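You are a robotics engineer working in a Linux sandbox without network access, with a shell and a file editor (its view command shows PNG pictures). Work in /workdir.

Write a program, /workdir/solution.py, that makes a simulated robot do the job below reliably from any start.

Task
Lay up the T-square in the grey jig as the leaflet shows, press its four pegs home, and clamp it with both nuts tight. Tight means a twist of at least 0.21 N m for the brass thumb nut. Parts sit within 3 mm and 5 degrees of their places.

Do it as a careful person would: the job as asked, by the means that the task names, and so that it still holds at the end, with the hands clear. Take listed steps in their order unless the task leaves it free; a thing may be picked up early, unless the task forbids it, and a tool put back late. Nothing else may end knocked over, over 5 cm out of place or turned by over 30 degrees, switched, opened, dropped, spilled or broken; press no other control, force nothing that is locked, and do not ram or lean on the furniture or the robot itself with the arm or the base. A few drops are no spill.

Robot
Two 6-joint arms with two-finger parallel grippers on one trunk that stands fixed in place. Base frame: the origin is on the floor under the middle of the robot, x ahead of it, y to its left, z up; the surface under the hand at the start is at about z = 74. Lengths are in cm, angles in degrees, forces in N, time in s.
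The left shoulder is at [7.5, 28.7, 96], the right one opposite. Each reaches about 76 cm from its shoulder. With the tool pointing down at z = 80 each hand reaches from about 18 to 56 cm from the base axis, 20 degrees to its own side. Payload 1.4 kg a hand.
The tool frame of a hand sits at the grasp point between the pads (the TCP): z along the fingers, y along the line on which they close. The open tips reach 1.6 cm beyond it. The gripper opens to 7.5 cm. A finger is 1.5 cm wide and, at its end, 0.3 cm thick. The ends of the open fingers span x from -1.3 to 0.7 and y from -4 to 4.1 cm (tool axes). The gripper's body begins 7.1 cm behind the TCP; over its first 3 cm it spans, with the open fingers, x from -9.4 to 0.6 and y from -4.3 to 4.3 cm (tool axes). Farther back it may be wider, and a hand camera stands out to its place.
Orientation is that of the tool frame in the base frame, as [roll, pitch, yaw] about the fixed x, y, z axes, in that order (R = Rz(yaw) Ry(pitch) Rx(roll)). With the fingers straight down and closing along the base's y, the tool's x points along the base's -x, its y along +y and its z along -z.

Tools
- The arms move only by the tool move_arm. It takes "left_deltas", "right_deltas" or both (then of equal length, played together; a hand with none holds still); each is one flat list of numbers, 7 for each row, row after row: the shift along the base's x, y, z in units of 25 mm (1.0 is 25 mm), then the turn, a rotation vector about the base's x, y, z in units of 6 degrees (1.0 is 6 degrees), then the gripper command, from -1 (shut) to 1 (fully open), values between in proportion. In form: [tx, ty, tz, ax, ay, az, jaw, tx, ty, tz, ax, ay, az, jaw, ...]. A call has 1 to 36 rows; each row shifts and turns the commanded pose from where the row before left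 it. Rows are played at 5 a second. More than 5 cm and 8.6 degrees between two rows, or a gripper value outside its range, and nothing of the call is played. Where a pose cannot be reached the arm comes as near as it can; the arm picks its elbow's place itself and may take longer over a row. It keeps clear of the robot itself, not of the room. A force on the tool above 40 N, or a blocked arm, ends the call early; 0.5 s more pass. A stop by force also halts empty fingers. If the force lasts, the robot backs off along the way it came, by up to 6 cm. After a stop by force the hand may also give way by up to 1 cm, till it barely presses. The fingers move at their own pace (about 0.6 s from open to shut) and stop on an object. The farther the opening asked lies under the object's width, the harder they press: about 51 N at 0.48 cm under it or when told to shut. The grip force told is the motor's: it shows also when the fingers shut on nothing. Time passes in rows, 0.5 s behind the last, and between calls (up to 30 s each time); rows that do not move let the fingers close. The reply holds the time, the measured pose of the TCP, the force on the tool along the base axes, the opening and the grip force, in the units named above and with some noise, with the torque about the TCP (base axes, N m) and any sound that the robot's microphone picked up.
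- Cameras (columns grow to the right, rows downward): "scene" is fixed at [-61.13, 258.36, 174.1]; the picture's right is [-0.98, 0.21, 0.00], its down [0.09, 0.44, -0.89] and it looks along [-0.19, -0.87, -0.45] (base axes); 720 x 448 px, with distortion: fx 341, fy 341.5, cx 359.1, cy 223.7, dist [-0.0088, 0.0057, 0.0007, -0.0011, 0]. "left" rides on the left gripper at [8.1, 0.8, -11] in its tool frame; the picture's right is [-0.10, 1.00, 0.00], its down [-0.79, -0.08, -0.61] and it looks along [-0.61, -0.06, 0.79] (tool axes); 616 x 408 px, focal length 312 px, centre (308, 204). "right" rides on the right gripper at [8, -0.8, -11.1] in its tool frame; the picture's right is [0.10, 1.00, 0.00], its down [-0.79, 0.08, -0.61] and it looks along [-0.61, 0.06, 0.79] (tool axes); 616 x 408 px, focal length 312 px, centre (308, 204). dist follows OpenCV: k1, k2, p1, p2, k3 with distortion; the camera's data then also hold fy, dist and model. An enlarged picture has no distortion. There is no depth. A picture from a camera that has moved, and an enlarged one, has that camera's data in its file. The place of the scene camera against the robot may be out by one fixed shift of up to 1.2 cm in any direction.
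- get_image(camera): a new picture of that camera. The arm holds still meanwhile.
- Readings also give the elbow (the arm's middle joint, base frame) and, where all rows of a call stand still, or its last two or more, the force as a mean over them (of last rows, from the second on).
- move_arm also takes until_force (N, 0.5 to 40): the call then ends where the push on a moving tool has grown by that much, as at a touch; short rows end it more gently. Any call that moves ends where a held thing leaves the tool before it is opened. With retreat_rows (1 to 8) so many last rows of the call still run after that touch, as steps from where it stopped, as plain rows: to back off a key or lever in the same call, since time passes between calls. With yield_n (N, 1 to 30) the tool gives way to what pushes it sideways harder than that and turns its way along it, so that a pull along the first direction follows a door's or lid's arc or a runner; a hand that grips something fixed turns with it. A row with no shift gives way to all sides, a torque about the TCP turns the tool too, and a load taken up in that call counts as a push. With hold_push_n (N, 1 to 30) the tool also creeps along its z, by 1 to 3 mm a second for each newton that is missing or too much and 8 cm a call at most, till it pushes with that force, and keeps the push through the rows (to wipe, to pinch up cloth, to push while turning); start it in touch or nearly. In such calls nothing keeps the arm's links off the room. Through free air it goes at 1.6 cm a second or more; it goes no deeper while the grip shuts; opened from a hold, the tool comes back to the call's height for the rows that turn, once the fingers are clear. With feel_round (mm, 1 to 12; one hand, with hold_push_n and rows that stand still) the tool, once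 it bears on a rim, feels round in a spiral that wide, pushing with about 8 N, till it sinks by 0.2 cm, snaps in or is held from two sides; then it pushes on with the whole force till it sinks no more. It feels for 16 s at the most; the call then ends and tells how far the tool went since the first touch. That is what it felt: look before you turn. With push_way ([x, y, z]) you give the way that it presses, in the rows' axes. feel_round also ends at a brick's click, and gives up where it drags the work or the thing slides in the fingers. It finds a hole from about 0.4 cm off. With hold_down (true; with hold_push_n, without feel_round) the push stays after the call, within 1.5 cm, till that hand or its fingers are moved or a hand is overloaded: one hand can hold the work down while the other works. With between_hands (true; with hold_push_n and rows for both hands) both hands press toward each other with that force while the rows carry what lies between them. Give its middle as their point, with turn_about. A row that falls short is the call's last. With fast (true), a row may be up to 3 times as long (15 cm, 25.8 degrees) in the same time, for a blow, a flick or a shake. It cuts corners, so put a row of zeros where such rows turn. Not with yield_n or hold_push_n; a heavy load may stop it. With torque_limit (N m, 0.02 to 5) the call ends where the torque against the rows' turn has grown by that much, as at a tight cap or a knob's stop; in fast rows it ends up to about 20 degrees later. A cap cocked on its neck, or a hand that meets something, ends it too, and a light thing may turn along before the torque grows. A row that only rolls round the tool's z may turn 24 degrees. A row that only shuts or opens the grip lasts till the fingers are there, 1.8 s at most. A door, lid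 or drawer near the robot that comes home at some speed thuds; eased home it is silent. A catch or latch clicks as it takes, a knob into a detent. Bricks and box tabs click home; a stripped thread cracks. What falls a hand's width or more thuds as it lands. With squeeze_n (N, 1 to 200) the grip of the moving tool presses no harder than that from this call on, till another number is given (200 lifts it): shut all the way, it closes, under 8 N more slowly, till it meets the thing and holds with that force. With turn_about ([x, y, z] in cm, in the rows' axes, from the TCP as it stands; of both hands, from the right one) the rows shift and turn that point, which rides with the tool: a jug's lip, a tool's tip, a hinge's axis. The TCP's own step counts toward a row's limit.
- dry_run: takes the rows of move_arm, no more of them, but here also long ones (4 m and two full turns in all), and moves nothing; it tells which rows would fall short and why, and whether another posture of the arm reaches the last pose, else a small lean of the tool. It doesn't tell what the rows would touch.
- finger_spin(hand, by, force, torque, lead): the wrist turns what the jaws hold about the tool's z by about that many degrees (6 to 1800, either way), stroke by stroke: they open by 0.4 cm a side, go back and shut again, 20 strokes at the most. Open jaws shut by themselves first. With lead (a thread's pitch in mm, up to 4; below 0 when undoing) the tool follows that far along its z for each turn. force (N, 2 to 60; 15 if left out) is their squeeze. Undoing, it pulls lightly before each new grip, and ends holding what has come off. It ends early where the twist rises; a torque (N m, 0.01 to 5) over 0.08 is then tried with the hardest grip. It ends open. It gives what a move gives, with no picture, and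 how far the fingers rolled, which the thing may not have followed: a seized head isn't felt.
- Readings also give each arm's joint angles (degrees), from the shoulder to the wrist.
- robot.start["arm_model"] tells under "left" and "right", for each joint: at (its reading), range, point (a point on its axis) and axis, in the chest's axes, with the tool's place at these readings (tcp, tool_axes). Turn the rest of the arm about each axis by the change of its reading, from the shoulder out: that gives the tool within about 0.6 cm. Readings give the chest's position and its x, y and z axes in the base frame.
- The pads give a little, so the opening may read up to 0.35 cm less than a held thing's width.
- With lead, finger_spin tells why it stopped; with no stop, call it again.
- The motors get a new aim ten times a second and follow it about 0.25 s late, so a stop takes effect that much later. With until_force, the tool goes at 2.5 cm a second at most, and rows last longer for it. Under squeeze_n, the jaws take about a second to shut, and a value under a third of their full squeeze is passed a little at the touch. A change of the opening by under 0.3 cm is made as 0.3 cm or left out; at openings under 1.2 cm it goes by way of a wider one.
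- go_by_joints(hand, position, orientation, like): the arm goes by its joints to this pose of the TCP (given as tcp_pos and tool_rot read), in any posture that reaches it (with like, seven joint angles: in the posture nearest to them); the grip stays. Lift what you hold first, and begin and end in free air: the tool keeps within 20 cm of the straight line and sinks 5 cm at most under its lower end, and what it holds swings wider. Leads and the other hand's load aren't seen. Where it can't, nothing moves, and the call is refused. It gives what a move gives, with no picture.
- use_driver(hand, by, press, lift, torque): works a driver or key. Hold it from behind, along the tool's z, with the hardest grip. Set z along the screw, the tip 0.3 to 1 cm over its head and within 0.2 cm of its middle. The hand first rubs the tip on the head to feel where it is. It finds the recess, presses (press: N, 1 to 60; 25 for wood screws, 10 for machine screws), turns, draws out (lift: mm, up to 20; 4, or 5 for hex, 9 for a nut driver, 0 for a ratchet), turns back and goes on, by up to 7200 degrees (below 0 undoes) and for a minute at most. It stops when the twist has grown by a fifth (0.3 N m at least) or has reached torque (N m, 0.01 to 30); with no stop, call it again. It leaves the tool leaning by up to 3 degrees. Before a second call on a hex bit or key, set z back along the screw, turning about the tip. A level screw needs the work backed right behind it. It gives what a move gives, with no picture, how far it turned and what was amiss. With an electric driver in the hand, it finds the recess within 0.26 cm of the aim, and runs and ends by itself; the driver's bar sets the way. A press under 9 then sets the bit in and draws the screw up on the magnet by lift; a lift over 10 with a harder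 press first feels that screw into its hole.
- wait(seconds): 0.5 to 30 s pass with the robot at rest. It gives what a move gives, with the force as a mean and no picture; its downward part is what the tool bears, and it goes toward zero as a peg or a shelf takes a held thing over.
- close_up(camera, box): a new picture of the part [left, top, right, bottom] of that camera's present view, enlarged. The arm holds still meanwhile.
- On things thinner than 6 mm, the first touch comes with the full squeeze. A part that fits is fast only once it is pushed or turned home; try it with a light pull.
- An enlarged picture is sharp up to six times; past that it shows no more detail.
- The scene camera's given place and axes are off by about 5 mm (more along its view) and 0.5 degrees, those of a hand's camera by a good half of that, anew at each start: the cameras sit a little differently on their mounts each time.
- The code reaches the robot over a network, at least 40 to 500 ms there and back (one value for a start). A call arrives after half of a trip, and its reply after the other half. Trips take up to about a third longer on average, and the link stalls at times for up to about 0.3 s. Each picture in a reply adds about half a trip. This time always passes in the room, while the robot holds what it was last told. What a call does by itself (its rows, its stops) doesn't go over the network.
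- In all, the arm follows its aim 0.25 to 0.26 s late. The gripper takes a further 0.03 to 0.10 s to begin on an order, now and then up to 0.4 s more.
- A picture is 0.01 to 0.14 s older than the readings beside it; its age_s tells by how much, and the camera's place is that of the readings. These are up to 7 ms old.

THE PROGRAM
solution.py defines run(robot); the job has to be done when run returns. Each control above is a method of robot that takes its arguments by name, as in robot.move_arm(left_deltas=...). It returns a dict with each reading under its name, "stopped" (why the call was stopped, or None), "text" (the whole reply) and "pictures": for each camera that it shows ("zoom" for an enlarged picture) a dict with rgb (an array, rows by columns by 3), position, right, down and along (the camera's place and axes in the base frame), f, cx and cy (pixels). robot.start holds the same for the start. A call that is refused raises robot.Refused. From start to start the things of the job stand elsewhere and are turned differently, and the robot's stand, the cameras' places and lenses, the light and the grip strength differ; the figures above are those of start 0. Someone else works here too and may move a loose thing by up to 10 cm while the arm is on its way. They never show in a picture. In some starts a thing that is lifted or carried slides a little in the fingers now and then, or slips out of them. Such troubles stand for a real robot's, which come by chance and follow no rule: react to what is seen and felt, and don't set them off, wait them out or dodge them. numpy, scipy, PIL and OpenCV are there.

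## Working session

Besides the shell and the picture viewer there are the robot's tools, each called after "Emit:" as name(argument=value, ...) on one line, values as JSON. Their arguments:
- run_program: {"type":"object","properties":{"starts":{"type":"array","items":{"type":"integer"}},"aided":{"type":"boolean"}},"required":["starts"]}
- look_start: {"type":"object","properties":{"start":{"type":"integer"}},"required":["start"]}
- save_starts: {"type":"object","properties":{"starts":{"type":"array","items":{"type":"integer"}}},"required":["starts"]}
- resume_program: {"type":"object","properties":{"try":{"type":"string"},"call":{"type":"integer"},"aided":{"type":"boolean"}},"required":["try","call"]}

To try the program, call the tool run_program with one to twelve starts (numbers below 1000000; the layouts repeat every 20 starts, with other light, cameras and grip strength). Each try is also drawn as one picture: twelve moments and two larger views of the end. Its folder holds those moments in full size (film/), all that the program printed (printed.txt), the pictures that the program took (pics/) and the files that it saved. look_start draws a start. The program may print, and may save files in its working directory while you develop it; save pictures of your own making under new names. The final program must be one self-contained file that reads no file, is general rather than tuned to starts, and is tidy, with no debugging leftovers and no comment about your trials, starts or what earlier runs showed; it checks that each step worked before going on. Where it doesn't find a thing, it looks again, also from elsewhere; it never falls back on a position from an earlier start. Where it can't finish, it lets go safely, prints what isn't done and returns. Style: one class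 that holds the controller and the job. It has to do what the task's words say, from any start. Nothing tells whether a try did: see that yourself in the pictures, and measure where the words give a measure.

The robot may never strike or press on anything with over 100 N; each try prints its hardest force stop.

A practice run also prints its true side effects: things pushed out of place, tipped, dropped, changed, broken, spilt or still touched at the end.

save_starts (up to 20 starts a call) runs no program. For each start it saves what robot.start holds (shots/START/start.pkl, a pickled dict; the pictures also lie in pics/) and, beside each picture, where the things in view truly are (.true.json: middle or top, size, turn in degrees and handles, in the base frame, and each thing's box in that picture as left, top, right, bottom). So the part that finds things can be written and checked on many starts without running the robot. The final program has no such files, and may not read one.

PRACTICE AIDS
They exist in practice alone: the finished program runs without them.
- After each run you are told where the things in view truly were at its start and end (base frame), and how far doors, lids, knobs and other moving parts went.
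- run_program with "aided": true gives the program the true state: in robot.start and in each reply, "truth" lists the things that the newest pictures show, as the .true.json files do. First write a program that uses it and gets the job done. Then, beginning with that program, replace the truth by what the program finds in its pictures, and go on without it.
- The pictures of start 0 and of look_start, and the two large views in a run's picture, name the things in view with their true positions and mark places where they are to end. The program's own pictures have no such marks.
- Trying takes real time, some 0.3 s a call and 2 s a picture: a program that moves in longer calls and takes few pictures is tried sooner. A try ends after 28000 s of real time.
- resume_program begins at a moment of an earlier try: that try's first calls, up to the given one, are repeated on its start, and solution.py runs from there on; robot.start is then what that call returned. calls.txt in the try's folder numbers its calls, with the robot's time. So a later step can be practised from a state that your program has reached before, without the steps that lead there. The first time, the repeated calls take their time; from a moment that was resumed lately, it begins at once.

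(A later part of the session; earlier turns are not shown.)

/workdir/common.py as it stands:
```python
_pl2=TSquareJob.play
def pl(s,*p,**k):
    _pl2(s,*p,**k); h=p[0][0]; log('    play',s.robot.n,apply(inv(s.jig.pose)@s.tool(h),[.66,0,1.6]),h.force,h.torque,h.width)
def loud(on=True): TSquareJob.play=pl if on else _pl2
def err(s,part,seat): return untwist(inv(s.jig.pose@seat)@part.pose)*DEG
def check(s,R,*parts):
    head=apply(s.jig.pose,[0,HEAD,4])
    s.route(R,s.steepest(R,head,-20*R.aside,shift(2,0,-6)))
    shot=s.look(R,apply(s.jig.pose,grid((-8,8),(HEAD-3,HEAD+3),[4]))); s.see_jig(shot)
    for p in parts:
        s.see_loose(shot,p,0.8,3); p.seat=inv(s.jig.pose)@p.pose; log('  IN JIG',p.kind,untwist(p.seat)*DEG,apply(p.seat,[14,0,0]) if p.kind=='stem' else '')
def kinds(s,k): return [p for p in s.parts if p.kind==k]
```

View /workdir/v/a.png

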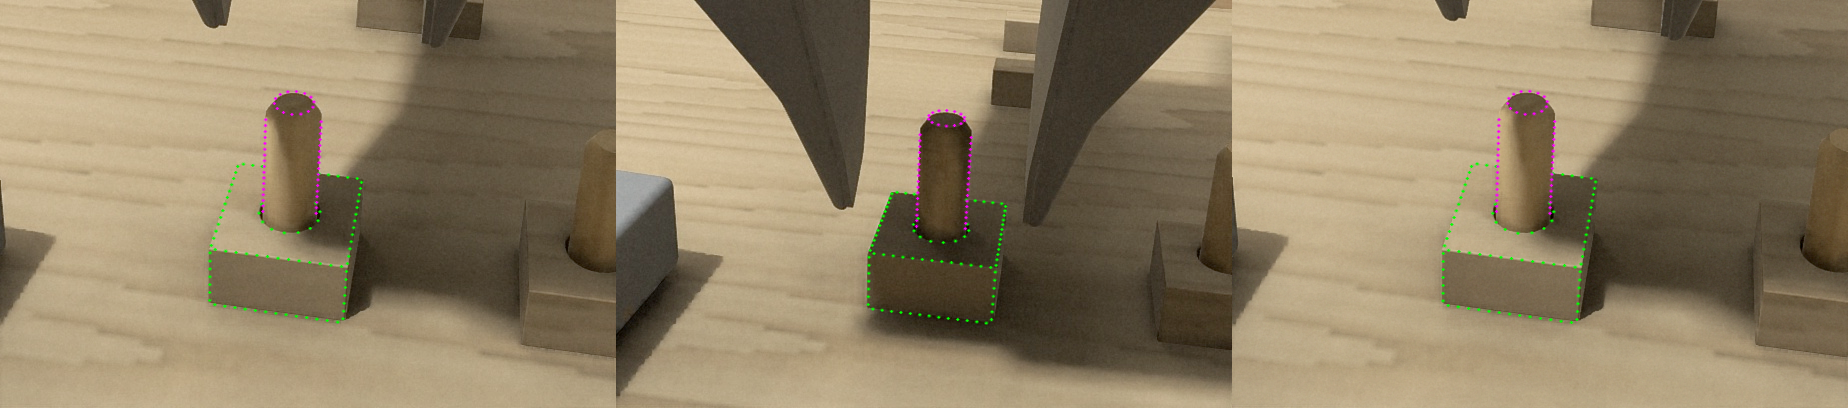

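```bash
cd /workdir; ls; wc -l src/*; cat mk.sh lg.sh; cat src/a_geom.py src/b_shapes.py
```

```text
__pycache__
cal.pkl
common.py
dev.py
devhook.py
exp.py
fing.pkl
jigfit.pkl
kin.py
last.py
lg.sh
lib0.py
lib1.py
meas.py
meas2.py
meas3.py
mk.sh
off.py
pics
plot.py
runs
sets.pkl
shots
show.py
solution.py
src
start0
t1.py
t10.py
t11.py
t12.py
t13.py
t2.py
t3.py
t4.py
t5.py
t6.py
t7.py
t8.py
t9.py
v
vis.py
vs.py
   94 src/a_geom.py
  177 src/b_shapes.py
  280 src/c_vision.py
   78 src/d_arm.py
  186 src/e_ctrl.py
   69 src/f_survey.py
  281 src/g_move.py
    0 src/h_job.py
 1165 total
# usage: sh mk.sh [checkpoint.pkl]
cat src/[a-h]_*.py > solution.py
if [ -n "$1" ]; then python - "$1" >> solution.py <<'P'
import sys,base64,pickle
b=open(sys.argv[1],'rb').read(); print("\nSTATE=%r"%base64.b64encode(b)); print('call',pickle.loads(b)[0],file=sys.stderr)
P
else echo "STATE=None" >> solution.py; fi
cat devhook.py common.py exp.py >> solution.py
python -m py_compile solution.py
# sh lg.sh [run] [grep pattern] : shows log of the latest (or given) run
if [ -z "$1" ] || [ "$1" = - ]; then d=$(ls -d runs/* | tail -1); else d=$(ls -d runs/*$1* | head -1); fi
echo $d; grep -E "${2:-.}" $d/log.txt
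"""Lays up the T-square in its jig, presses the four pegs home and clamps it with both nuts.

Lengths are in cm and angles in degrees, except inside twists (radians). A pose is a 4 x 4 matrix.
"""
import functools
from types import SimpleNamespace as Record

import cv2
import numpy as np
from numpy.linalg import inv, norm
from scipy import fft
from scipy.optimize import least_squares
from scipy.spatial import ConvexHull
from scipy.spatial.transform import Rotation

X, Y, Z = np.eye(3)


# ---------------------------------------------------------------- poses

def pose(place=(0, 0, 0), axes=np.eye(3)):
    matrix = np.eye(4)
    matrix[:3, :3], matrix[:3, 3] = axes, place
    return matrix


def twist(vector):
    """The pose made of a shift and a rotation vector."""
    return pose(vector[:3], cv2.Rodrigues(np.array(vector[3:], float))[0])


def untwist(matrix):
    return np.r_[matrix[:3, 3], Rotation.from_matrix(matrix[:3, :3]).as_rotvec()]


def shift(x=0.0, y=0.0, z=0.0):
    return pose((x, y, z))


def turn(axis, degrees):
    return twist(np.r_[0, 0, 0, axis * np.radians(degrees)])


def flat(x, y, z, yaw=0.0):
    return shift(x, y, z) @ turn(Z, yaw)


def pointing(place, heading, tilt):
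    """A tool at this place, its fingers raised from straight down by tilt toward heading."""
    return flat(*place, heading) @ turn(Y, 180 - tilt)


def tipped(place, heading, tilt):
    """As pointing, but with the lowest corner of the finger tips at this place."""
    return pointing(place, heading, tilt) @ shift(-0.66, 0, -1.6)


def levelled(matrix):
    return flat(*matrix[:3, 3], yaw_of(matrix))


def apply(matrix, points):
    return np.asarray(points, float) @ matrix[:3, :3].T + matrix[:3, 3]


def gap(goal, start):
    """The shift and the rotation vector, in base axes, that lead from one pose to another."""
    return np.r_[goal[:3, 3] - start[:3, 3], untwist(goal @ inv(start))[3:]]


def yaw_of(matrix):
    return np.degrees(np.arctan2(matrix[1, 0] - matrix[0, 1], matrix[0, 0] + matrix[1, 1]))


def lean_of(matrix):
    return np.degrees(np.arccos(np.clip(matrix[2, 2], -1, 1)))


def wrap(degrees, period=360):
    return (degrees + period / 2) % period - period / 2


def unit(vectors):
    return vectors / (norm(vectors, axis=-1, keepdims=True) + 1e-12)


def grid(*axes):
    return np.stack(np.meshgrid(*axes, indexing="ij"), -1).reshape(-1, len(axes))


def span(reach, step):
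    count = int(round(reach / step))
    return np.arange(-count, count + 1) * step


# ---------------------------------------------------------------- shapes
# A shape is a set of convex solids, which hide what lies behind them, and of edge points. An edge
# point is a row: place, direction, the normals of its two faces, and a radius. A radius above
# zero marks the outline of a round rod, which depends on where it is seen from.

def solid(corners):
    corners = np.array(corners, float).reshape(-1, 3)
    planes = np.unique(ConvexHull(corners).equations.round(6), axis=0)
    return Record(solids=[(corners, planes)], edges=np.zeros((0, 13)))


def join(*shapes):
    return Record(solids=[one for shape in shapes for one in shape.solids],
                  edges=np.vstack([shape.edges for shape in shapes]))


def line(start, end, face_a, face_b, step):
    start, end = np.array(start, float), np.array(end, float)
    count = int(round(norm(end - start) / step))
    rows = [np.r_[start + (end - start) * (i + 0.5) / count, unit(end - start), face_a, face_b, 0]
            for i in range(count)]
    return Record(solids=[], edges=np.array(rows).reshape(-1, 13))


def prism(rings, step, uprights=True):
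    """A convex solid through level rings of corners, lowest first, each counter-clockwise."""
    rings = np.array(rings, float)
    ahead = np.roll(rings, -1, 1)
    sides = unit(np.cross((ahead - rings)[:-1], np.diff(rings, axis=0)))
    faces = [[-Z] * rings.shape[1], *sides, [Z] * rings.shape[1]]
    parts = [solid(rings)]
    for k, i in np.ndindex(rings.shape[:2]):
        parts.append(line(rings[k, i], ahead[k, i], faces[k][i], faces[k + 1][i], step))
        if uprights and k < len(sides):
            parts.append(line(rings[k, i], rings[k + 1, i], sides[k, i - 1], sides[k, i], step))
    return join(*parts)


def block(xs, ys, zs, step, bevel=0.0):
    (x0, x1), (y0, y1) = sorted(xs), sorted(ys)
    levels = [(zs[0], 0), (zs[1] - 1.5 * bevel, 0)] + [(zs[1], bevel)] * (bevel > 0)
    return prism([[(x0 + b, y0 + b, z), (x1 - b, y0 + b, z), (x1 - b, y1 - b, z), (x0 + b, y1 - b, z)]
                  for z, b in levels], step)


def ring(x, y, z, radius, count):
    angles = np.arange(count) * 2 * np.pi / count
    return np.c_[x + radius * np.cos(angles), y + radius * np.sin(angles), np.full(count, z)]


def rim(x, y, z, radius, count=14, face=Z):
    """A level circle, such as the mouth of a hole."""
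    along = np.cross(Z, ring(0, 0, 0, 1, count))
    faces = np.tile(np.r_[face, face, 0], (count, 1))
    return Record(solids=[], edges=np.c_[ring(x, y, z, radius, count), along, faces])


def rod(x, y, zs, radius, step):
    """An upright round rod."""
    rows = [np.r_[x, y, z, side * Z, np.zeros(6), radius]
            for z in np.arange(zs[0] + step / 2, zs[1], step) for side in (1, -1)]
    body = solid([ring(x, y, z, 0.98 * radius, 12) for z in zs])
    return Record(solids=body.solids, edges=np.array(rows))


def cone(zs, radii):
    """A short round taper, with its two rims."""
    return prism([ring(0, 0, z, radius, 14) for z, radius in zip(zs, radii)], 0.13, uprights=False)


def strip(length, width, height, holes, radius):
    """A drilled strip of wood along x, with its origin in the middle of its underside."""
    body = block((-length / 2, length / 2), (-width / 2, width / 2), (0, height), 0.3)
    return join(body, *[rim(x, y, height, r) for (x, y), r in zip(holes, np.resize(radius, len(holes)))])


# The jig's origin is under the middle of its plate; x runs along the head, y from tail to head.
PLATE, BED, FENCE = 1.8, 2.6, 4.4
HEAD, TAIL, STUD, STUD_TOP = 11.5, -12.0, 9.8, 7.1
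BORES = (-4.75, -1.05, 1.05, 4.75)
TABLE, BOARD, BATTEN = 74.0, 0.9, 0.9


def jig_shape():
    up = (PLATE, FENCE)
    parts = [block((-11.4, 11.4), (-16, 16), (0, PLATE), 0.8),
             block((-7.64, 7.64), (HEAD - 1.5, HEAD + 1.5), (PLATE, BED), 0.5),
             block((-0.9, 0.9), (HEAD + 1.94, HEAD + 2.74), up, 0.3, 0.15),
             block((-1.9, 1.9), (TAIL - 1.5, TAIL + 1.5), (PLATE, 3.55), 0.4)]
    for a in (1, -1):
        parts += [block((a * 7.64, a * 8.44), (HEAD - 2.74, HEAD + 2.74), up, 0.3, 0.15),
                  block((a * 6.2, a * 7.64), (HEAD + 1.94, HEAD + 2.74), up, 0.3, 0.15),
                  block((a * 6.2, a * 7.64), (HEAD - 1.94, HEAD - 2.74), up, 0.3, 0.15),
                  block((a * 1.94, a * 2.74), (TAIL - 1.5, TAIL + 1.5), up, 0.3, 0.15),
                  rod(a * STUD, HEAD, (PLATE, STUD_TOP - 0.15), 0.39, 0.25),
                  rim(a * STUD, HEAD, STUD_TOP, 0.3, 10)]
    return join(*parts)


def make_part(kind):
    """A loose part: its shape, size, holes, and the turn after which it looks the same."""
    bores = [(x, 0) for x in BORES]
    size, holes, period = {
        "dark cheek": ((15.2, 3.8, 0.95), bores, 180), "red cheek": ((15.2, 3.8, 0.6), bores, 180),
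        "stem": ((28, 3.8, 0.5), [(12.1, 1.05), (12.1, -1.05)], 360), "filler": ((5.7, 3.8, 0.5), [(0, 0)], 180),
        "bar": ((22.4, 3, 1.2), bores + [(-STUD, 0), (STUD, 0)], 180),
        "peg": ((0.77, 0.77, 2.9), [], 15), "nut": ((2.9, 2.9, 1.5), [(0, 0)], 30)}[kind]
    if kind == "peg":
        shape = join(rod(0, 0, (0.25, 2.65), 0.385, 0.1), cone((0, 0.25), (0.28, 0.385)), cone((2.65, 2.9), (0.385, 0.28)))
        shape.edges = shape.edges[(shape.edges[:, 12] > 0) | (np.abs(shape.edges[:, 2] - 1.45) > 1.3)]
    elif kind == "nut":
        head = [apply(turn(Z, 15), ring(0, 0, z, 1.5, 12)) for z in (0.5, 1.5)]
        shape = join(prism(head, 0.26, uprights=False), rim(0, 0, 1.5, 0.425), rod(0, 0, (0, 0.5), 0.8, 0.17))
    else:
        shape = strip(*size, holes, [0.555] * 4 + [0.46] * 2 if kind == "bar" else 0.415)
    if kind == "stem":
        shape = join(shape, *[line((-14, y, 0.5), (14, y, 0.5), Z, Z, 0.3) for y in (-1.65, 1.65)])
    return Record(kind=kind, shape=shape, size=size, holes=holes, period=period, pose=None, seat=None)


def socket_shape():
    """The little block that a peg stands in."""
    return join(block((-0.95, 0.95), (-0.95, 0.95), (0, 1), 0.15), rim(0, 0, 1, 0.44))


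def finger_edges(width):
    """The finger edges that a hand's own camera sees, in the tool frame."""
    parts = []
    for a in (1, -1):
        y = a * width / 2
        for start, end, step in [((0.47, y, 1.6), (-0.46, y, 1.6), 0.12),
                                 ((-0.75, y, 1.4), (-3.03, y + a * 0.07, -1.4), 0.18),
                                 ((0.68, y + a * 0.337, 1.3), (0.885, y + a * 0.615, -1.09), 0.2),
                                 ((0.92, y + a * 0.696, -1.52), (1.132, y + a * 1.564, -4), 0.11),
                                 ((0.656, y + a * 0.03, 1.6), (0.656, y + a * 0.13, 1.6), 0.05)]:
            parts.append(line(start, end, X, X, step))
    return join(*parts)


@functools.lru_cache(64)
def gripper_shape(width, camera=False):
    """The fingers, the gripper's body and, if asked for, the camera, in the tool frame."""
    parts = [block((-9.4, 0.6), (-4.6, 4.6), (-12, -7.1), 3)]
    if camera:
        housing = [(-13, 0.6, 8.6), (-11.3, 0.6, 10), (-9.1, 8.2, 8.3)]
        parts.append(prism([[(back, -2.2, z), (front, -2.2, z), (front, 2.2, z), (back, 2.2, z)] for z, back, front in housing], 1))
    cuts = [(-6, -6.9, 1.3, 2.5), (-4, -5.2, 1.15, 1.6), (-1.4, -3.05, 0.92, 0.65), (1.6, -0.6, 0.66, 0.3)]
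    for a in (1, -1):
        rings = []
        for z, back, front, thick in cuts:
            low, high = sorted((a * width / 2, a * (width / 2 + thick)))
            rings.append([(back, low, z), (front, low, z), (front, high, z), (back, high, z)])
        parts += [prism(rings[:3], 1), prism(rings[2:], 0.4)]
    return join(*parts)


def apart(first, second):
    """Roughly how far two things are from touching; below zero if they overlap."""
    def reach(one, other):
        points = np.vstack([one.shape.edges[:, :3]] + [corners for corners, _ in one.shape.solids])
        points = apply(inv(other.pose) @ one.pose, points)
        return min((points @ planes[:, :3].T + planes[:, 3]).max(1).min() for _, planes in other.shape.solids)

    boxes = [apply(one.pose, np.vstack([corners for corners, _ in one.shape.solids])) for one in (first, second)]
    rough = max((boxes[0].min(0) - boxes[1].max(0)).max(), (boxes[1].min(0) - boxes[0].max(0)).max())
    return rough if rough > 2 else min(reach(first, second), reach(second, first))


def placed(thing, where):
    return Record(**{**vars(thing), "pose": where})


def box_of(part, grow=0.0):
    """The corners of the box round a part."""
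    length, width, height = part.size
    return apply(part.pose, grid((-length / 2 - grow, length / 2 + grow), (-width / 2 - grow, width / 2 + grow), (0, height)))
```

```bash
cd /workdir; cat src/c_vision.py src/d_arm.py
```

```text
# ---------------------------------------------------------------- seeing
# A thing is a record with a shape and a pose. A shot is a record with a camera's pose and its
# views: the whole picture first, then any enlarged parts of it.

def make_view(picture):
    """A picture as brightness and two colour contrasts, all logarithmic, with its lens."""
    red, green, blue = np.log(picture["rgb"].astype(np.float32) + 25).transpose(2, 0, 1)
    colour = cv2.GaussianBlur(np.dstack([1.5 * (red - blue), 0.9 * (red + blue - 2 * green)]), (0, 0), 0.8)
    return Record(image=np.dstack([(red + green + blue) / 3, colour]), focal=picture["f"],
                  centre=np.array([picture["cx"], picture["cy"]]))


def camera_of(picture):
    axes = np.array([picture["right"], picture["down"], picture["along"]]).T
    return pose(picture["position"], Rotation.from_matrix(axes).as_matrix())


def pixels(view, points):
    return view.centre + view.focal * points[..., :2] / np.maximum(points[..., 2:], 0.5)


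def in_frame(view, where, margin=4):
    return ((where > margin) & (where < np.array(view.image.shape[1::-1]) - 1 - margin)).all(-1)


def sample(image, where):
    flat_list = where.reshape(-1, 2).astype(np.float32)
    padded = np.pad(flat_list, ((0, -len(flat_list) % 1024), (0, 0))).reshape(-1, 1024, 2)
    values = cv2.remap(image, padded, None, cv2.INTER_LINEAR)
    return values.reshape(-1, *image.shape[2:])[:len(flat_list)].reshape(where.shape[:-1] + image.shape[2:])


def hidden(thing, eye, points, grow=-0.02):
    """Which points lie behind or in the thing, grown by so much, as seen from eye."""
    local = apply(inv(thing.pose), np.vstack([eye, points]))
    covered = np.zeros(len(points), bool)
    for _, planes in thing.shape.solids:
        heights = local @ planes[:, :3].T + planes[:, 3] - grow
        a, b = heights[0], heights[1:]
        crossing = a / np.where(np.abs(a - b) < 1e-9, 1e-9, a - b)
        enters = np.where((a > 0) & (b <= 0), crossing, 0).max(1)
        leaves = np.where((a <= 0) & (b > 0), crossing, 1).min(1)
        covered |= (enters < leaves) & ~((a > 0) & (b > 0)).any(1)
    return covered


def outline(thing, eye, others=()):
    """The places and directions of the thing's edge points that can be seen from eye."""
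    rows, axes = thing.shape.edges, thing.pose[:3, :3]
    points, along = apply(thing.pose, rows[:, :3]), rows[:, 3:6] @ axes.T
    back = unit(eye - points)
    facing = np.maximum((back @ axes * rows[:, 6:9]).sum(1), (back @ axes * rows[:, 9:12]).sum(1))
    points = points + unit(np.cross(along, back)) * rows[:, 12:]
    seen = (facing > 0.08) | (rows[:, 12] > 0)
    seen[seen] = ~hidden(thing, eye, points[seen])
    for other in others:
        if other is not thing and seen.any():
            seen[seen] = ~hidden(other, eye, points[seen], getattr(other, "blur", -0.02))
    return points[seen], along[seen]


def find_edges(view, where, along, reach):
    """How far across each expected edge the likeliest real one lies (pixels), and how sure that is."""
    across = along[:, ::-1] * (-1, 1)
    steps = span(np.ceil(2.5 * reach + 3), 0.5)
    spots = where[:, None] + steps[:, None] * across[:, None]
    shade = sum(sample(view.image, spots + k * along[:, None]) for k in (-1.5, 0, 1.5)) / 3
    slope = norm(shade[:, 5:-3] + shade[:, 6:-2] + shade[:, 7:-1] / 2
                 - shade[:, 3:-5] - shade[:, 2:-6] - shade[:, 1:-7] / 2, axis=2) / 2.5
    left, middle, right, steps = slope[:, :-2], slope[:, 1:-1], slope[:, 2:], steps[5:-5]
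    sure = ((middle >= left) & (middle > right)) * middle ** 2 / (middle ** 2 + 0.08 ** 2)
    sure = sure * np.exp(-0.5 * (steps / reach) ** 2)
    best = np.arange(len(where)), (sure * np.sqrt(middle)).argmax(1)
    between = np.clip(0.5 * (left - right) / np.minimum(left - 2 * middle + right, -1e-9), -0.5, 0.5)
    return steps[best[1]] + 0.5 * between[best], sure[best]


def align(shots, things, others, pivot, spread, reaches, start=np.eye(4)):
    """The move of the things, as one body, that lays their edges on those in the shots.

    The move is expected to be within spread (three shifts, three turns) in the pivot's frame.
    reaches gives each round's search distance in pixels. Returns the move, the share of edge
    points that were met, and the move's covariance in the pivot's frame.
    """
    prior = np.diag(1 / np.r_[spread[:3], np.radians(spread[3:])] ** 2)
    seen = []
    for shot in shots:
        eye = apply(inv(start), shot.camera[:3, 3])
        screens = [placed(other, inv(start) @ other.pose) for other in others if not any(other is thing for thing in things)]
        points, along = map(np.vstack, zip(*[outline(thing, eye, screens + list(things)) for thing in things]))
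        seen.append((shot, apply(inv(pivot), points), along @ pivot[:3, :3]))
    move = inv(pivot) @ start @ pivot
    for reach in reaches:
        normal, pull, met = prior.copy(), -prior @ untwist(move), [np.zeros(5)]
        for shot, points, along in seen:
            to_camera = inv(shot.camera) @ pivot @ move
            ahead, tangent = apply(to_camera, points), along @ to_camera[:3, :3].T
            left_over = ahead[:, 2] > 2
            for view in shot.views[::-1]:
                where = pixels(view, ahead)
                use = left_over & in_frame(view, where)
                left_over = left_over & ~use
                if not use.any():
                    continue
                ray, depth = ahead[use, :2] / ahead[use, 2:], ahead[use, 2:]
                way = unit(tangent[use, :2] - ray * tangent[use, 2:])
                miss, sure = find_edges(view, where[use], way, reach * (view.focal / shot.views[0].focal) ** 0.5)
                across = way[:, ::-1] * (-1, 1)
                rate = view.focal / depth * np.c_[across, -(across * ray).sum(1)] @ to_camera[:3, :3]
                rate = np.c_[rate, np.cross(points[use], rate)]
                normal += rate.T @ (rate * sure[:, None]) / 4
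                pull += rate.T @ (sure * miss) / 4
                met.append(sure)
        move = move @ twist(np.linalg.solve(normal, pull))
    return pivot @ move @ inv(pivot), np.concatenate(met).mean(), inv(normal)


def cover(shot, view, things):
    """The part of the view that these things fill, as a mask."""
    mask = np.zeros(view.image.shape[:2], np.uint8)
    for thing in things:
        for corners, _ in thing.shape.solids:
            ahead = apply(inv(shot.camera) @ thing.pose, corners)
            if ahead[:, 2].max() > 2:
                cv2.fillConvexPoly(mask, cv2.convexHull(pixels(view, ahead).round().astype(np.int32)), 1)
    return cv2.dilate(mask, np.ones((7, 7), np.uint8)) > 0


def edge_field(view, masked, blur):
    """Edge strength times the cosine and sine of twice the edge's angle, for each pixel."""
    image = cv2.GaussianBlur(view.image, (0, 0), 0.7)
    dx, dy = cv2.Sobel(image, cv2.CV_32F, 1, 0) / 4, cv2.Sobel(image, cv2.CV_32F, 0, 1) / 4
    xx, xy, yy = (dx * dx).sum(2), (dx * dy).sum(2), (dy * dy).sum(2)
    field = np.dstack([yy - xx, -2 * xy]) / (xx + yy + 0.15 ** 2)[..., None] * ~masked[..., None]
    return cv2.GaussianBlur(field.astype(np.float32), (0, 0), blur)


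def scan(shot, view, field, points, along, shifts):
    """How well edge points agree with an edge field after each of these shifts."""
    axes = shot.camera[:3, :3]
    ahead = (apply(inv(shot.camera), points)[:, None] + shifts @ axes).astype(np.float32)
    tangent = (along @ axes).astype(np.float32)[:, None]
    ray = ahead[..., :2] / np.maximum(ahead[..., 2:], 0.5)
    u, v = (tangent[..., :2] - ray * tangent[..., 2:]).transpose(2, 0, 1)
    found = sample(field, view.centre.astype(np.float32) + np.float32(view.focal) * ray)
    return ((found[..., 0] * (u * u - v * v) + found[..., 1] * 2 * u * v) / (u * u + v * v + 1e-6)).mean(0)


def thin(points, along, count):
    keep = np.unique(np.linspace(0, len(points) - 1, count).astype(int)) if len(points) else []
    return points[keep], along[keep]


def jig_by_colour(shot, screens, floor):
    """Rough poses of the jig, from its blue fences and grey plate among the warm wood."""
    view = shot.views[0]
    warmth, free = view.image[..., 1], ~cover(shot, view, screens)
    grey = np.median(np.append(warmth[free & (warmth < 0.35)], 0))
    blue = (1 + np.tanh((grey - 0.3 - warmth) / 0.08)) * free
    cool = np.tanh((grey + 0.3 - warmth) / 0.15) * free
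    fences = [grid((-8.04, 8.04), HEAD + span(2.4, 0.8), (3.2, 4.2)), grid((-6.8, 6.8), HEAD + span(2.3, 2.3)[::2], (3.2, 4.2)),
              grid((-0.5, 0.5), [HEAD + 2.3], (3.2, 4.2)), grid((-2.34, 2.34), TAIL + span(1, 1), (3.2, 4.2))]
    border = [grid((-10.6, 10.6), span(15, 3), [PLATE]), grid(span(9, 3), (-15.2, 15.2), [PLATE])]
    around = [grid((-13, 13), span(15, 3), [PLATE]), grid(span(9, 3), (-17.6, 17.6), [PLATE]),
              grid(span(4, 1), [HEAD], [BED]), grid(span(1, 1), [TAIL], [3.55])]
    tests = [(blue, np.vstack(fences)), (cool, np.vstack(border)), (-cool, np.vstack(around))]

    def scores(tests, poses, blur):
        to_camera = inv(shot.camera) @ poses
        return sum(sample(cv2.GaussianBlur(image.astype(np.float32), (0, 0), blur), pixels(
            view, points @ to_camera[:, :3, :3].transpose(0, 2, 1) + to_camera[:, None, :3, 3])).mean(1)
            for image, points in tests)

    def stack(places, turns):
        poses = np.tile(np.eye(4), (len(places), 1, 1))
        poses[:, :3, 3], poses[:, :3, :3] = places, Rotation.from_rotvec(turns).as_matrix()
        return poses

    tries = grid(np.arange(34, 76, 1.5), span(36, 1.5), [floor], [0], [0], np.radians(np.arange(0, 360, 10)))
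    wide = [(cv2.dilate(blue, np.ones((13, 13))), tests[0][1])] + tests[1:]
    marks = np.concatenate([scores(wide, stack(part[:, :3], part[:, 3:]), 5) for part in np.array_split(tries, 10)])
    rough, random = [], np.random.default_rng(0)
    for _ in range(3):
        best = tries[marks.argmax()]
        marks[(norm(tries[:, :2] - best[:2], axis=1) < 5) & (np.cos(tries[:, 5] - best[5]) > 0.9)] = -9
        base, mean, scatter = twist(best), np.zeros(6), np.diag([1.5, 1.5, 1.5, 0.06, 0.06, 0.1]) ** 2
        for blur in np.geomspace(6, 1.5, 14):
            draws = random.multivariate_normal(mean, 1.5 * scatter, 400)
            merit = scores(tests, base @ stack(draws[:, :3], draws[:, 3:]), blur) - 0.02 * norm(draws[:, 2:5] / (2, 0.08, 0.08), axis=1) ** 2
            elite = draws[np.argsort(merit)[-60:]]
            mean, scatter = elite.mean(0), np.cov(elite.T)
        rough.append(base @ twist(mean))
    return rough



def from_above(shots, screens, plane, xs, ys):
    """The edges (as complex numbers) and the dark spots on a plane, merged from all shots."""
    points = apply(plane, grid(xs, ys, [0])).reshape(len(xs), len(ys), 3).transpose(1, 0, 2)
    edges, spots, weights = 0, 0, 1e-3
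    for shot in shots:
        view, ahead = shot.views[0], apply(inv(shot.camera), points)
        where = pixels(view, ahead)
        taken = sample(cover(shot, view, [shot.gripper] + screens).astype(np.float32), where) > 0
        free = in_frame(view, where) & (ahead[..., 2] > 2) & ~taken
        image = sample(cv2.GaussianBlur(view.image, (0, 0), 0.7), where)
        dip = cv2.GaussianBlur(image[..., 0], (0, 0), 4.5) - cv2.GaussianBlur(image[..., 0], (0, 0), 1.5)
        weight = free * (shot.camera[2, 3] - plane[2, 3]) / (ahead ** 2).sum(2)
        edges = edges + weight * (edge_field(Record(image=image), ~free, 1.2) @ (1, 1j))
        spots, weights = spots + weight * np.tanh(dip / 0.3), weights + weight
    return edges / weights, cv2.dilate(spots / weights, np.ones((3, 3)))


def search(shots, screens, thing, plane, area, count):
    """The likeliest poses, each with its merit, of a thing that lies on an area of a plane."""
    cell, top = 0.15, thing.size[2]
    xs, ys = (np.arange(low, high, cell) for low, high in area)
    edges, spots = from_above(shots, screens, plane @ shift(z=top), xs, ys)
    size = [fft.next_fast_len(n) for n in edges.shape]
    edges, spots = fft.fft2(edges.astype(np.complex64), size), fft.fft2(spots.astype(np.complex64), size)
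    rows = thing.shape.edges[np.abs(thing.shape.edges[:, 2] - top) < 0.01]
    rows = rows[(rows[:, 8] < 0.5) | (rows[:, 11] < 0.5)]
    across = np.abs(rows[:, 4]) > 0.7
    share = np.where(across, 0.35 / across.sum(), 0.65 / (~across).sum())
    best, best_yaw = np.full(size, -1.0), np.zeros(size)
    for yaw in np.arange(0, thing.period, np.degrees(0.5 / thing.size[0])):
        spin, stamps = np.exp(1j * np.radians(yaw)), np.zeros((2, *size), np.complex64)
        marks = [(rows[:, :2], share * (spin * (rows[:, 3:5] @ (1, 1j))) ** 2),
                 (np.reshape(thing.holes, (-1, 2)), 0.5 / max(len(thing.holes), 1))]
        for stamp, (places, values) in zip(stamps, marks):
            places = spin * (places @ (1, 1j)) / cell
            np.add.at(stamp, (np.rint(places.imag).astype(int) % size[0], np.rint(places.real).astype(int) % size[1]), values)
        stamps = fft.fft2(stamps).conj()
        score = fft.ifft2(edges * stamps[0] + spots * stamps[1]).real
        best_yaw[score > best], best = yaw, np.maximum(score, best)
    best, found = best[:len(ys), :len(xs)], []
    for _ in range(count):
        i, j = np.unravel_index(best.argmax(), best.shape)
        found.append((best[i, j], plane @ flat(xs[j], ys[i], 0, best_yaw[i, j])))
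        best[np.hypot(*np.meshgrid(xs - xs[j], ys - ys[i])) < 0.8 * thing.size[1]] = -1
    return found


def search_pegs(shots, screens, level, area, count):
    """The likeliest places of upright pegs: a warm stripe over the shaded face of a socket."""
    places = grid(*(np.arange(low, high, 0.2) for low, high in area), [level])
    total, weights = 0, 4e-4
    for shot in shots:
        view, back = shot.views[0], shot.camera[:3, 3] - places
        toward = unit(back * (1, 1, 0))
        image = np.dstack([cv2.GaussianBlur(view.image[..., :2], (0, 0), 0.8), ~cover(shot, view, [shot.gripper] + screens)])

        def at(nearer, aside, up):
            spots = places + nearer * toward + aside * np.cross(Z, toward) + up * Z
            return sample(image, pixels(view, apply(inv(shot.camera), spots))).T

        face, peg = (at(1, -0.4, 0.5) + at(1, 0.4, 0.5)) / 2, (at(0, 0, 2.1) + at(0, 0, 2.6)) / 2
        around = [at(2.1, 0, 0), at(0.8, -2.1, 0.5), at(0.8, 2.1, 0.5), (at(0.3, -0.7, 1) + at(0.3, 0.7, 1)) / 2]
        beside = [at(0, -0.9, 2.4), at(0, 0.9, 2.4), at(0, 0, 4.4)]
        weight = np.min([face, peg, *around, *beside], axis=0)[2] * (apply(inv(shot.camera), places)[:, 2] > 2) / (back ** 2).sum(1)
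        total = total + weight * (np.tanh((np.min(around, axis=0) - face)[0] / 0.25)
                                  + np.tanh((peg - np.max(beside, axis=0))[1] / 0.15))
        weights = weights + weight
    score, found = total / weights, []
    for _ in range(count):
        found.append((score.max(), pose(places[score.argmax()])))
        score[norm(places - places[score.argmax()], axis=1) < 2] = -2
    return found


def redness(shots, points):
    """How bright and warm these points are in the shots that show them."""
    values = []
    for shot in shots:
        view = shot.views[0]
        where = pixels(view, apply(inv(shot.camera), points))
        seen = in_frame(view, where) & ~hidden(shot.gripper, shot.camera[:3, 3], points)
        values += list(sample(view.image, where)[seen] @ (1, 1, 1))
    return np.median(values)

# ---------------------------------------------------------------- arms

BAND = np.array([0.34, 0.5, 0.92, 0.68, 0.6, 0.58])         # lag at which friction lets a joint go
BAND_GROWTH = np.array([0, 0.02, 0, 0.028, 0.023, 0])       # more of it for each cm of level leverage
SCATTER = np.array([0.09, 0.16, 0.27, 0.2, 0.13, 0.11])     # how unevenly a joint comes to rest
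STIFFNESS = np.array([80, 80, 80, 11, 11, 11]) * np.pi / 180    # N m per degree of lag
RUN_UP = np.array([0.5, 0.6, 0.7, 0.7, 0.7, 0.7])
ELBOW_STRAIGHT = 18
SHOULDER, ELBOW = 1, 2


def make_arm(model, chest):
    """The chain of one arm's six moving joints."""
    joints = [i for i, (low, high) in enumerate(model["range"]) if high > low]
    limits = np.array(model["range"], float)[joints]
    limits[ELBOW, 0] = ELBOW_STRAIGHT
    axes = Rotation.from_matrix(np.array(model["tool_axes"]).T).as_matrix()
    return Record(joints=joints, limits=limits, zero=np.array(model["at"])[joints],
                  points=np.array(model["point"])[joints] + chest, axes=unit(np.array(model["axis"])[joints]),
                  tool=pose(np.add(model["tcp"], chest), axes))


def forward(arm, angles):
    """The tool's pose, and its shift and turn per radian of each joint."""
    chain, points, axes = np.eye(4), [], []
    for point, axis, angle in zip(arm.points, arm.axes, np.radians(angles - arm.zero)):
        points.append(chain[:3, :3] @ point + chain[:3, 3])
        axes.append(chain[:3, :3] @ axis)
        spin = cv2.Rodrigues(axis * angle)[0]
        chain = chain @ pose(point - spin @ point, spin)
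    tool = chain @ arm.tool
    return tool, np.vstack([np.cross(axes, tool[:3, 3] - points).T, np.transpose(axes)])


def friction(arm, angles):
    """How far each joint trails its aim while it moves."""
    return BAND + BAND_GROWTH * np.abs(forward(arm, angles)[1][2])


def bearing(arm, place):
    """The direction from the shoulder to a place."""
    return np.degrees(np.arctan2(place[1] - arm.points[0, 1], place[0] - arm.points[0, 0]))


def inverse(arm, goal, angles=None):
    """Joint angles for a tool pose, and the room (degrees) left to the nearest joint limit."""
    if angles is None:
        angles = np.array([bearing(arm, goal[:3, 3]) * arm.axes[0, 2], 50, 60, 60, 90, 0])
    weight = np.array([1, 1, 1, 10, 10, 10])
    for _ in range(30):
        tool, rates = forward(arm, angles)
        error, rates = gap(goal, tool) * weight, rates * weight[:, None]
        if norm(error) < 0.002:
            break
        step = np.degrees(np.linalg.solve(rates.T @ rates + 0.3 * np.eye(6), rates.T @ error))
        angles = angles + step * min(1, 20 / np.abs(step).max())
        angles[ELBOW] = max(angles[ELBOW], ELBOW_STRAIGHT - 3)
    room = np.minimum(angles - arm.limits[:, 0], arm.limits[:, 1] - angles).min()
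    return angles, room if norm(error) < 0.02 else min(room, 0) - norm(error)


def between(start, goal, step=2.0, angle=6.0):
    """Evenly spaced poses along the straight way to goal, the start left out."""
    way = gap(goal, start)
    count = int(max(1, np.ceil(norm(way[:3]) / step), np.ceil(np.degrees(norm(way[3:])) / angle)))
    return [pose(start[:3, 3] + t * way[:3], twist(t * way)[:3, :3] @ start[:3, :3])
            for t in np.arange(1, count + 1) / count]



# ---------------------------------------------------------------- the job

# Survey poses: x, y to the hand's own side, z, heading, tilt.
SURVEY = [(52, 27, 96, 0, 16), (43, 18, 95, 0, 7), (54, 9, 90, -10, 32), (44, 12, 92, -65, 10), (42, 3, 89, 15, 8)]
# For each kind of part: the finger tips' height over its underside, and their places along it, best first.
GRIPS = {"dark cheek": (0.15, [-3.5, 2.5, -4.2, 3.2]), "red cheek": (0.04, [-3.0, 2.2, -3.8, 3.0]),
         "filler": (0.04, [-0.2, -0.9, 0.5]), "bar": (0.25, [-0.5, -3.0]), "peg": (1.3, [-0.2]), "nut": (0.45, [-0.25])}
```

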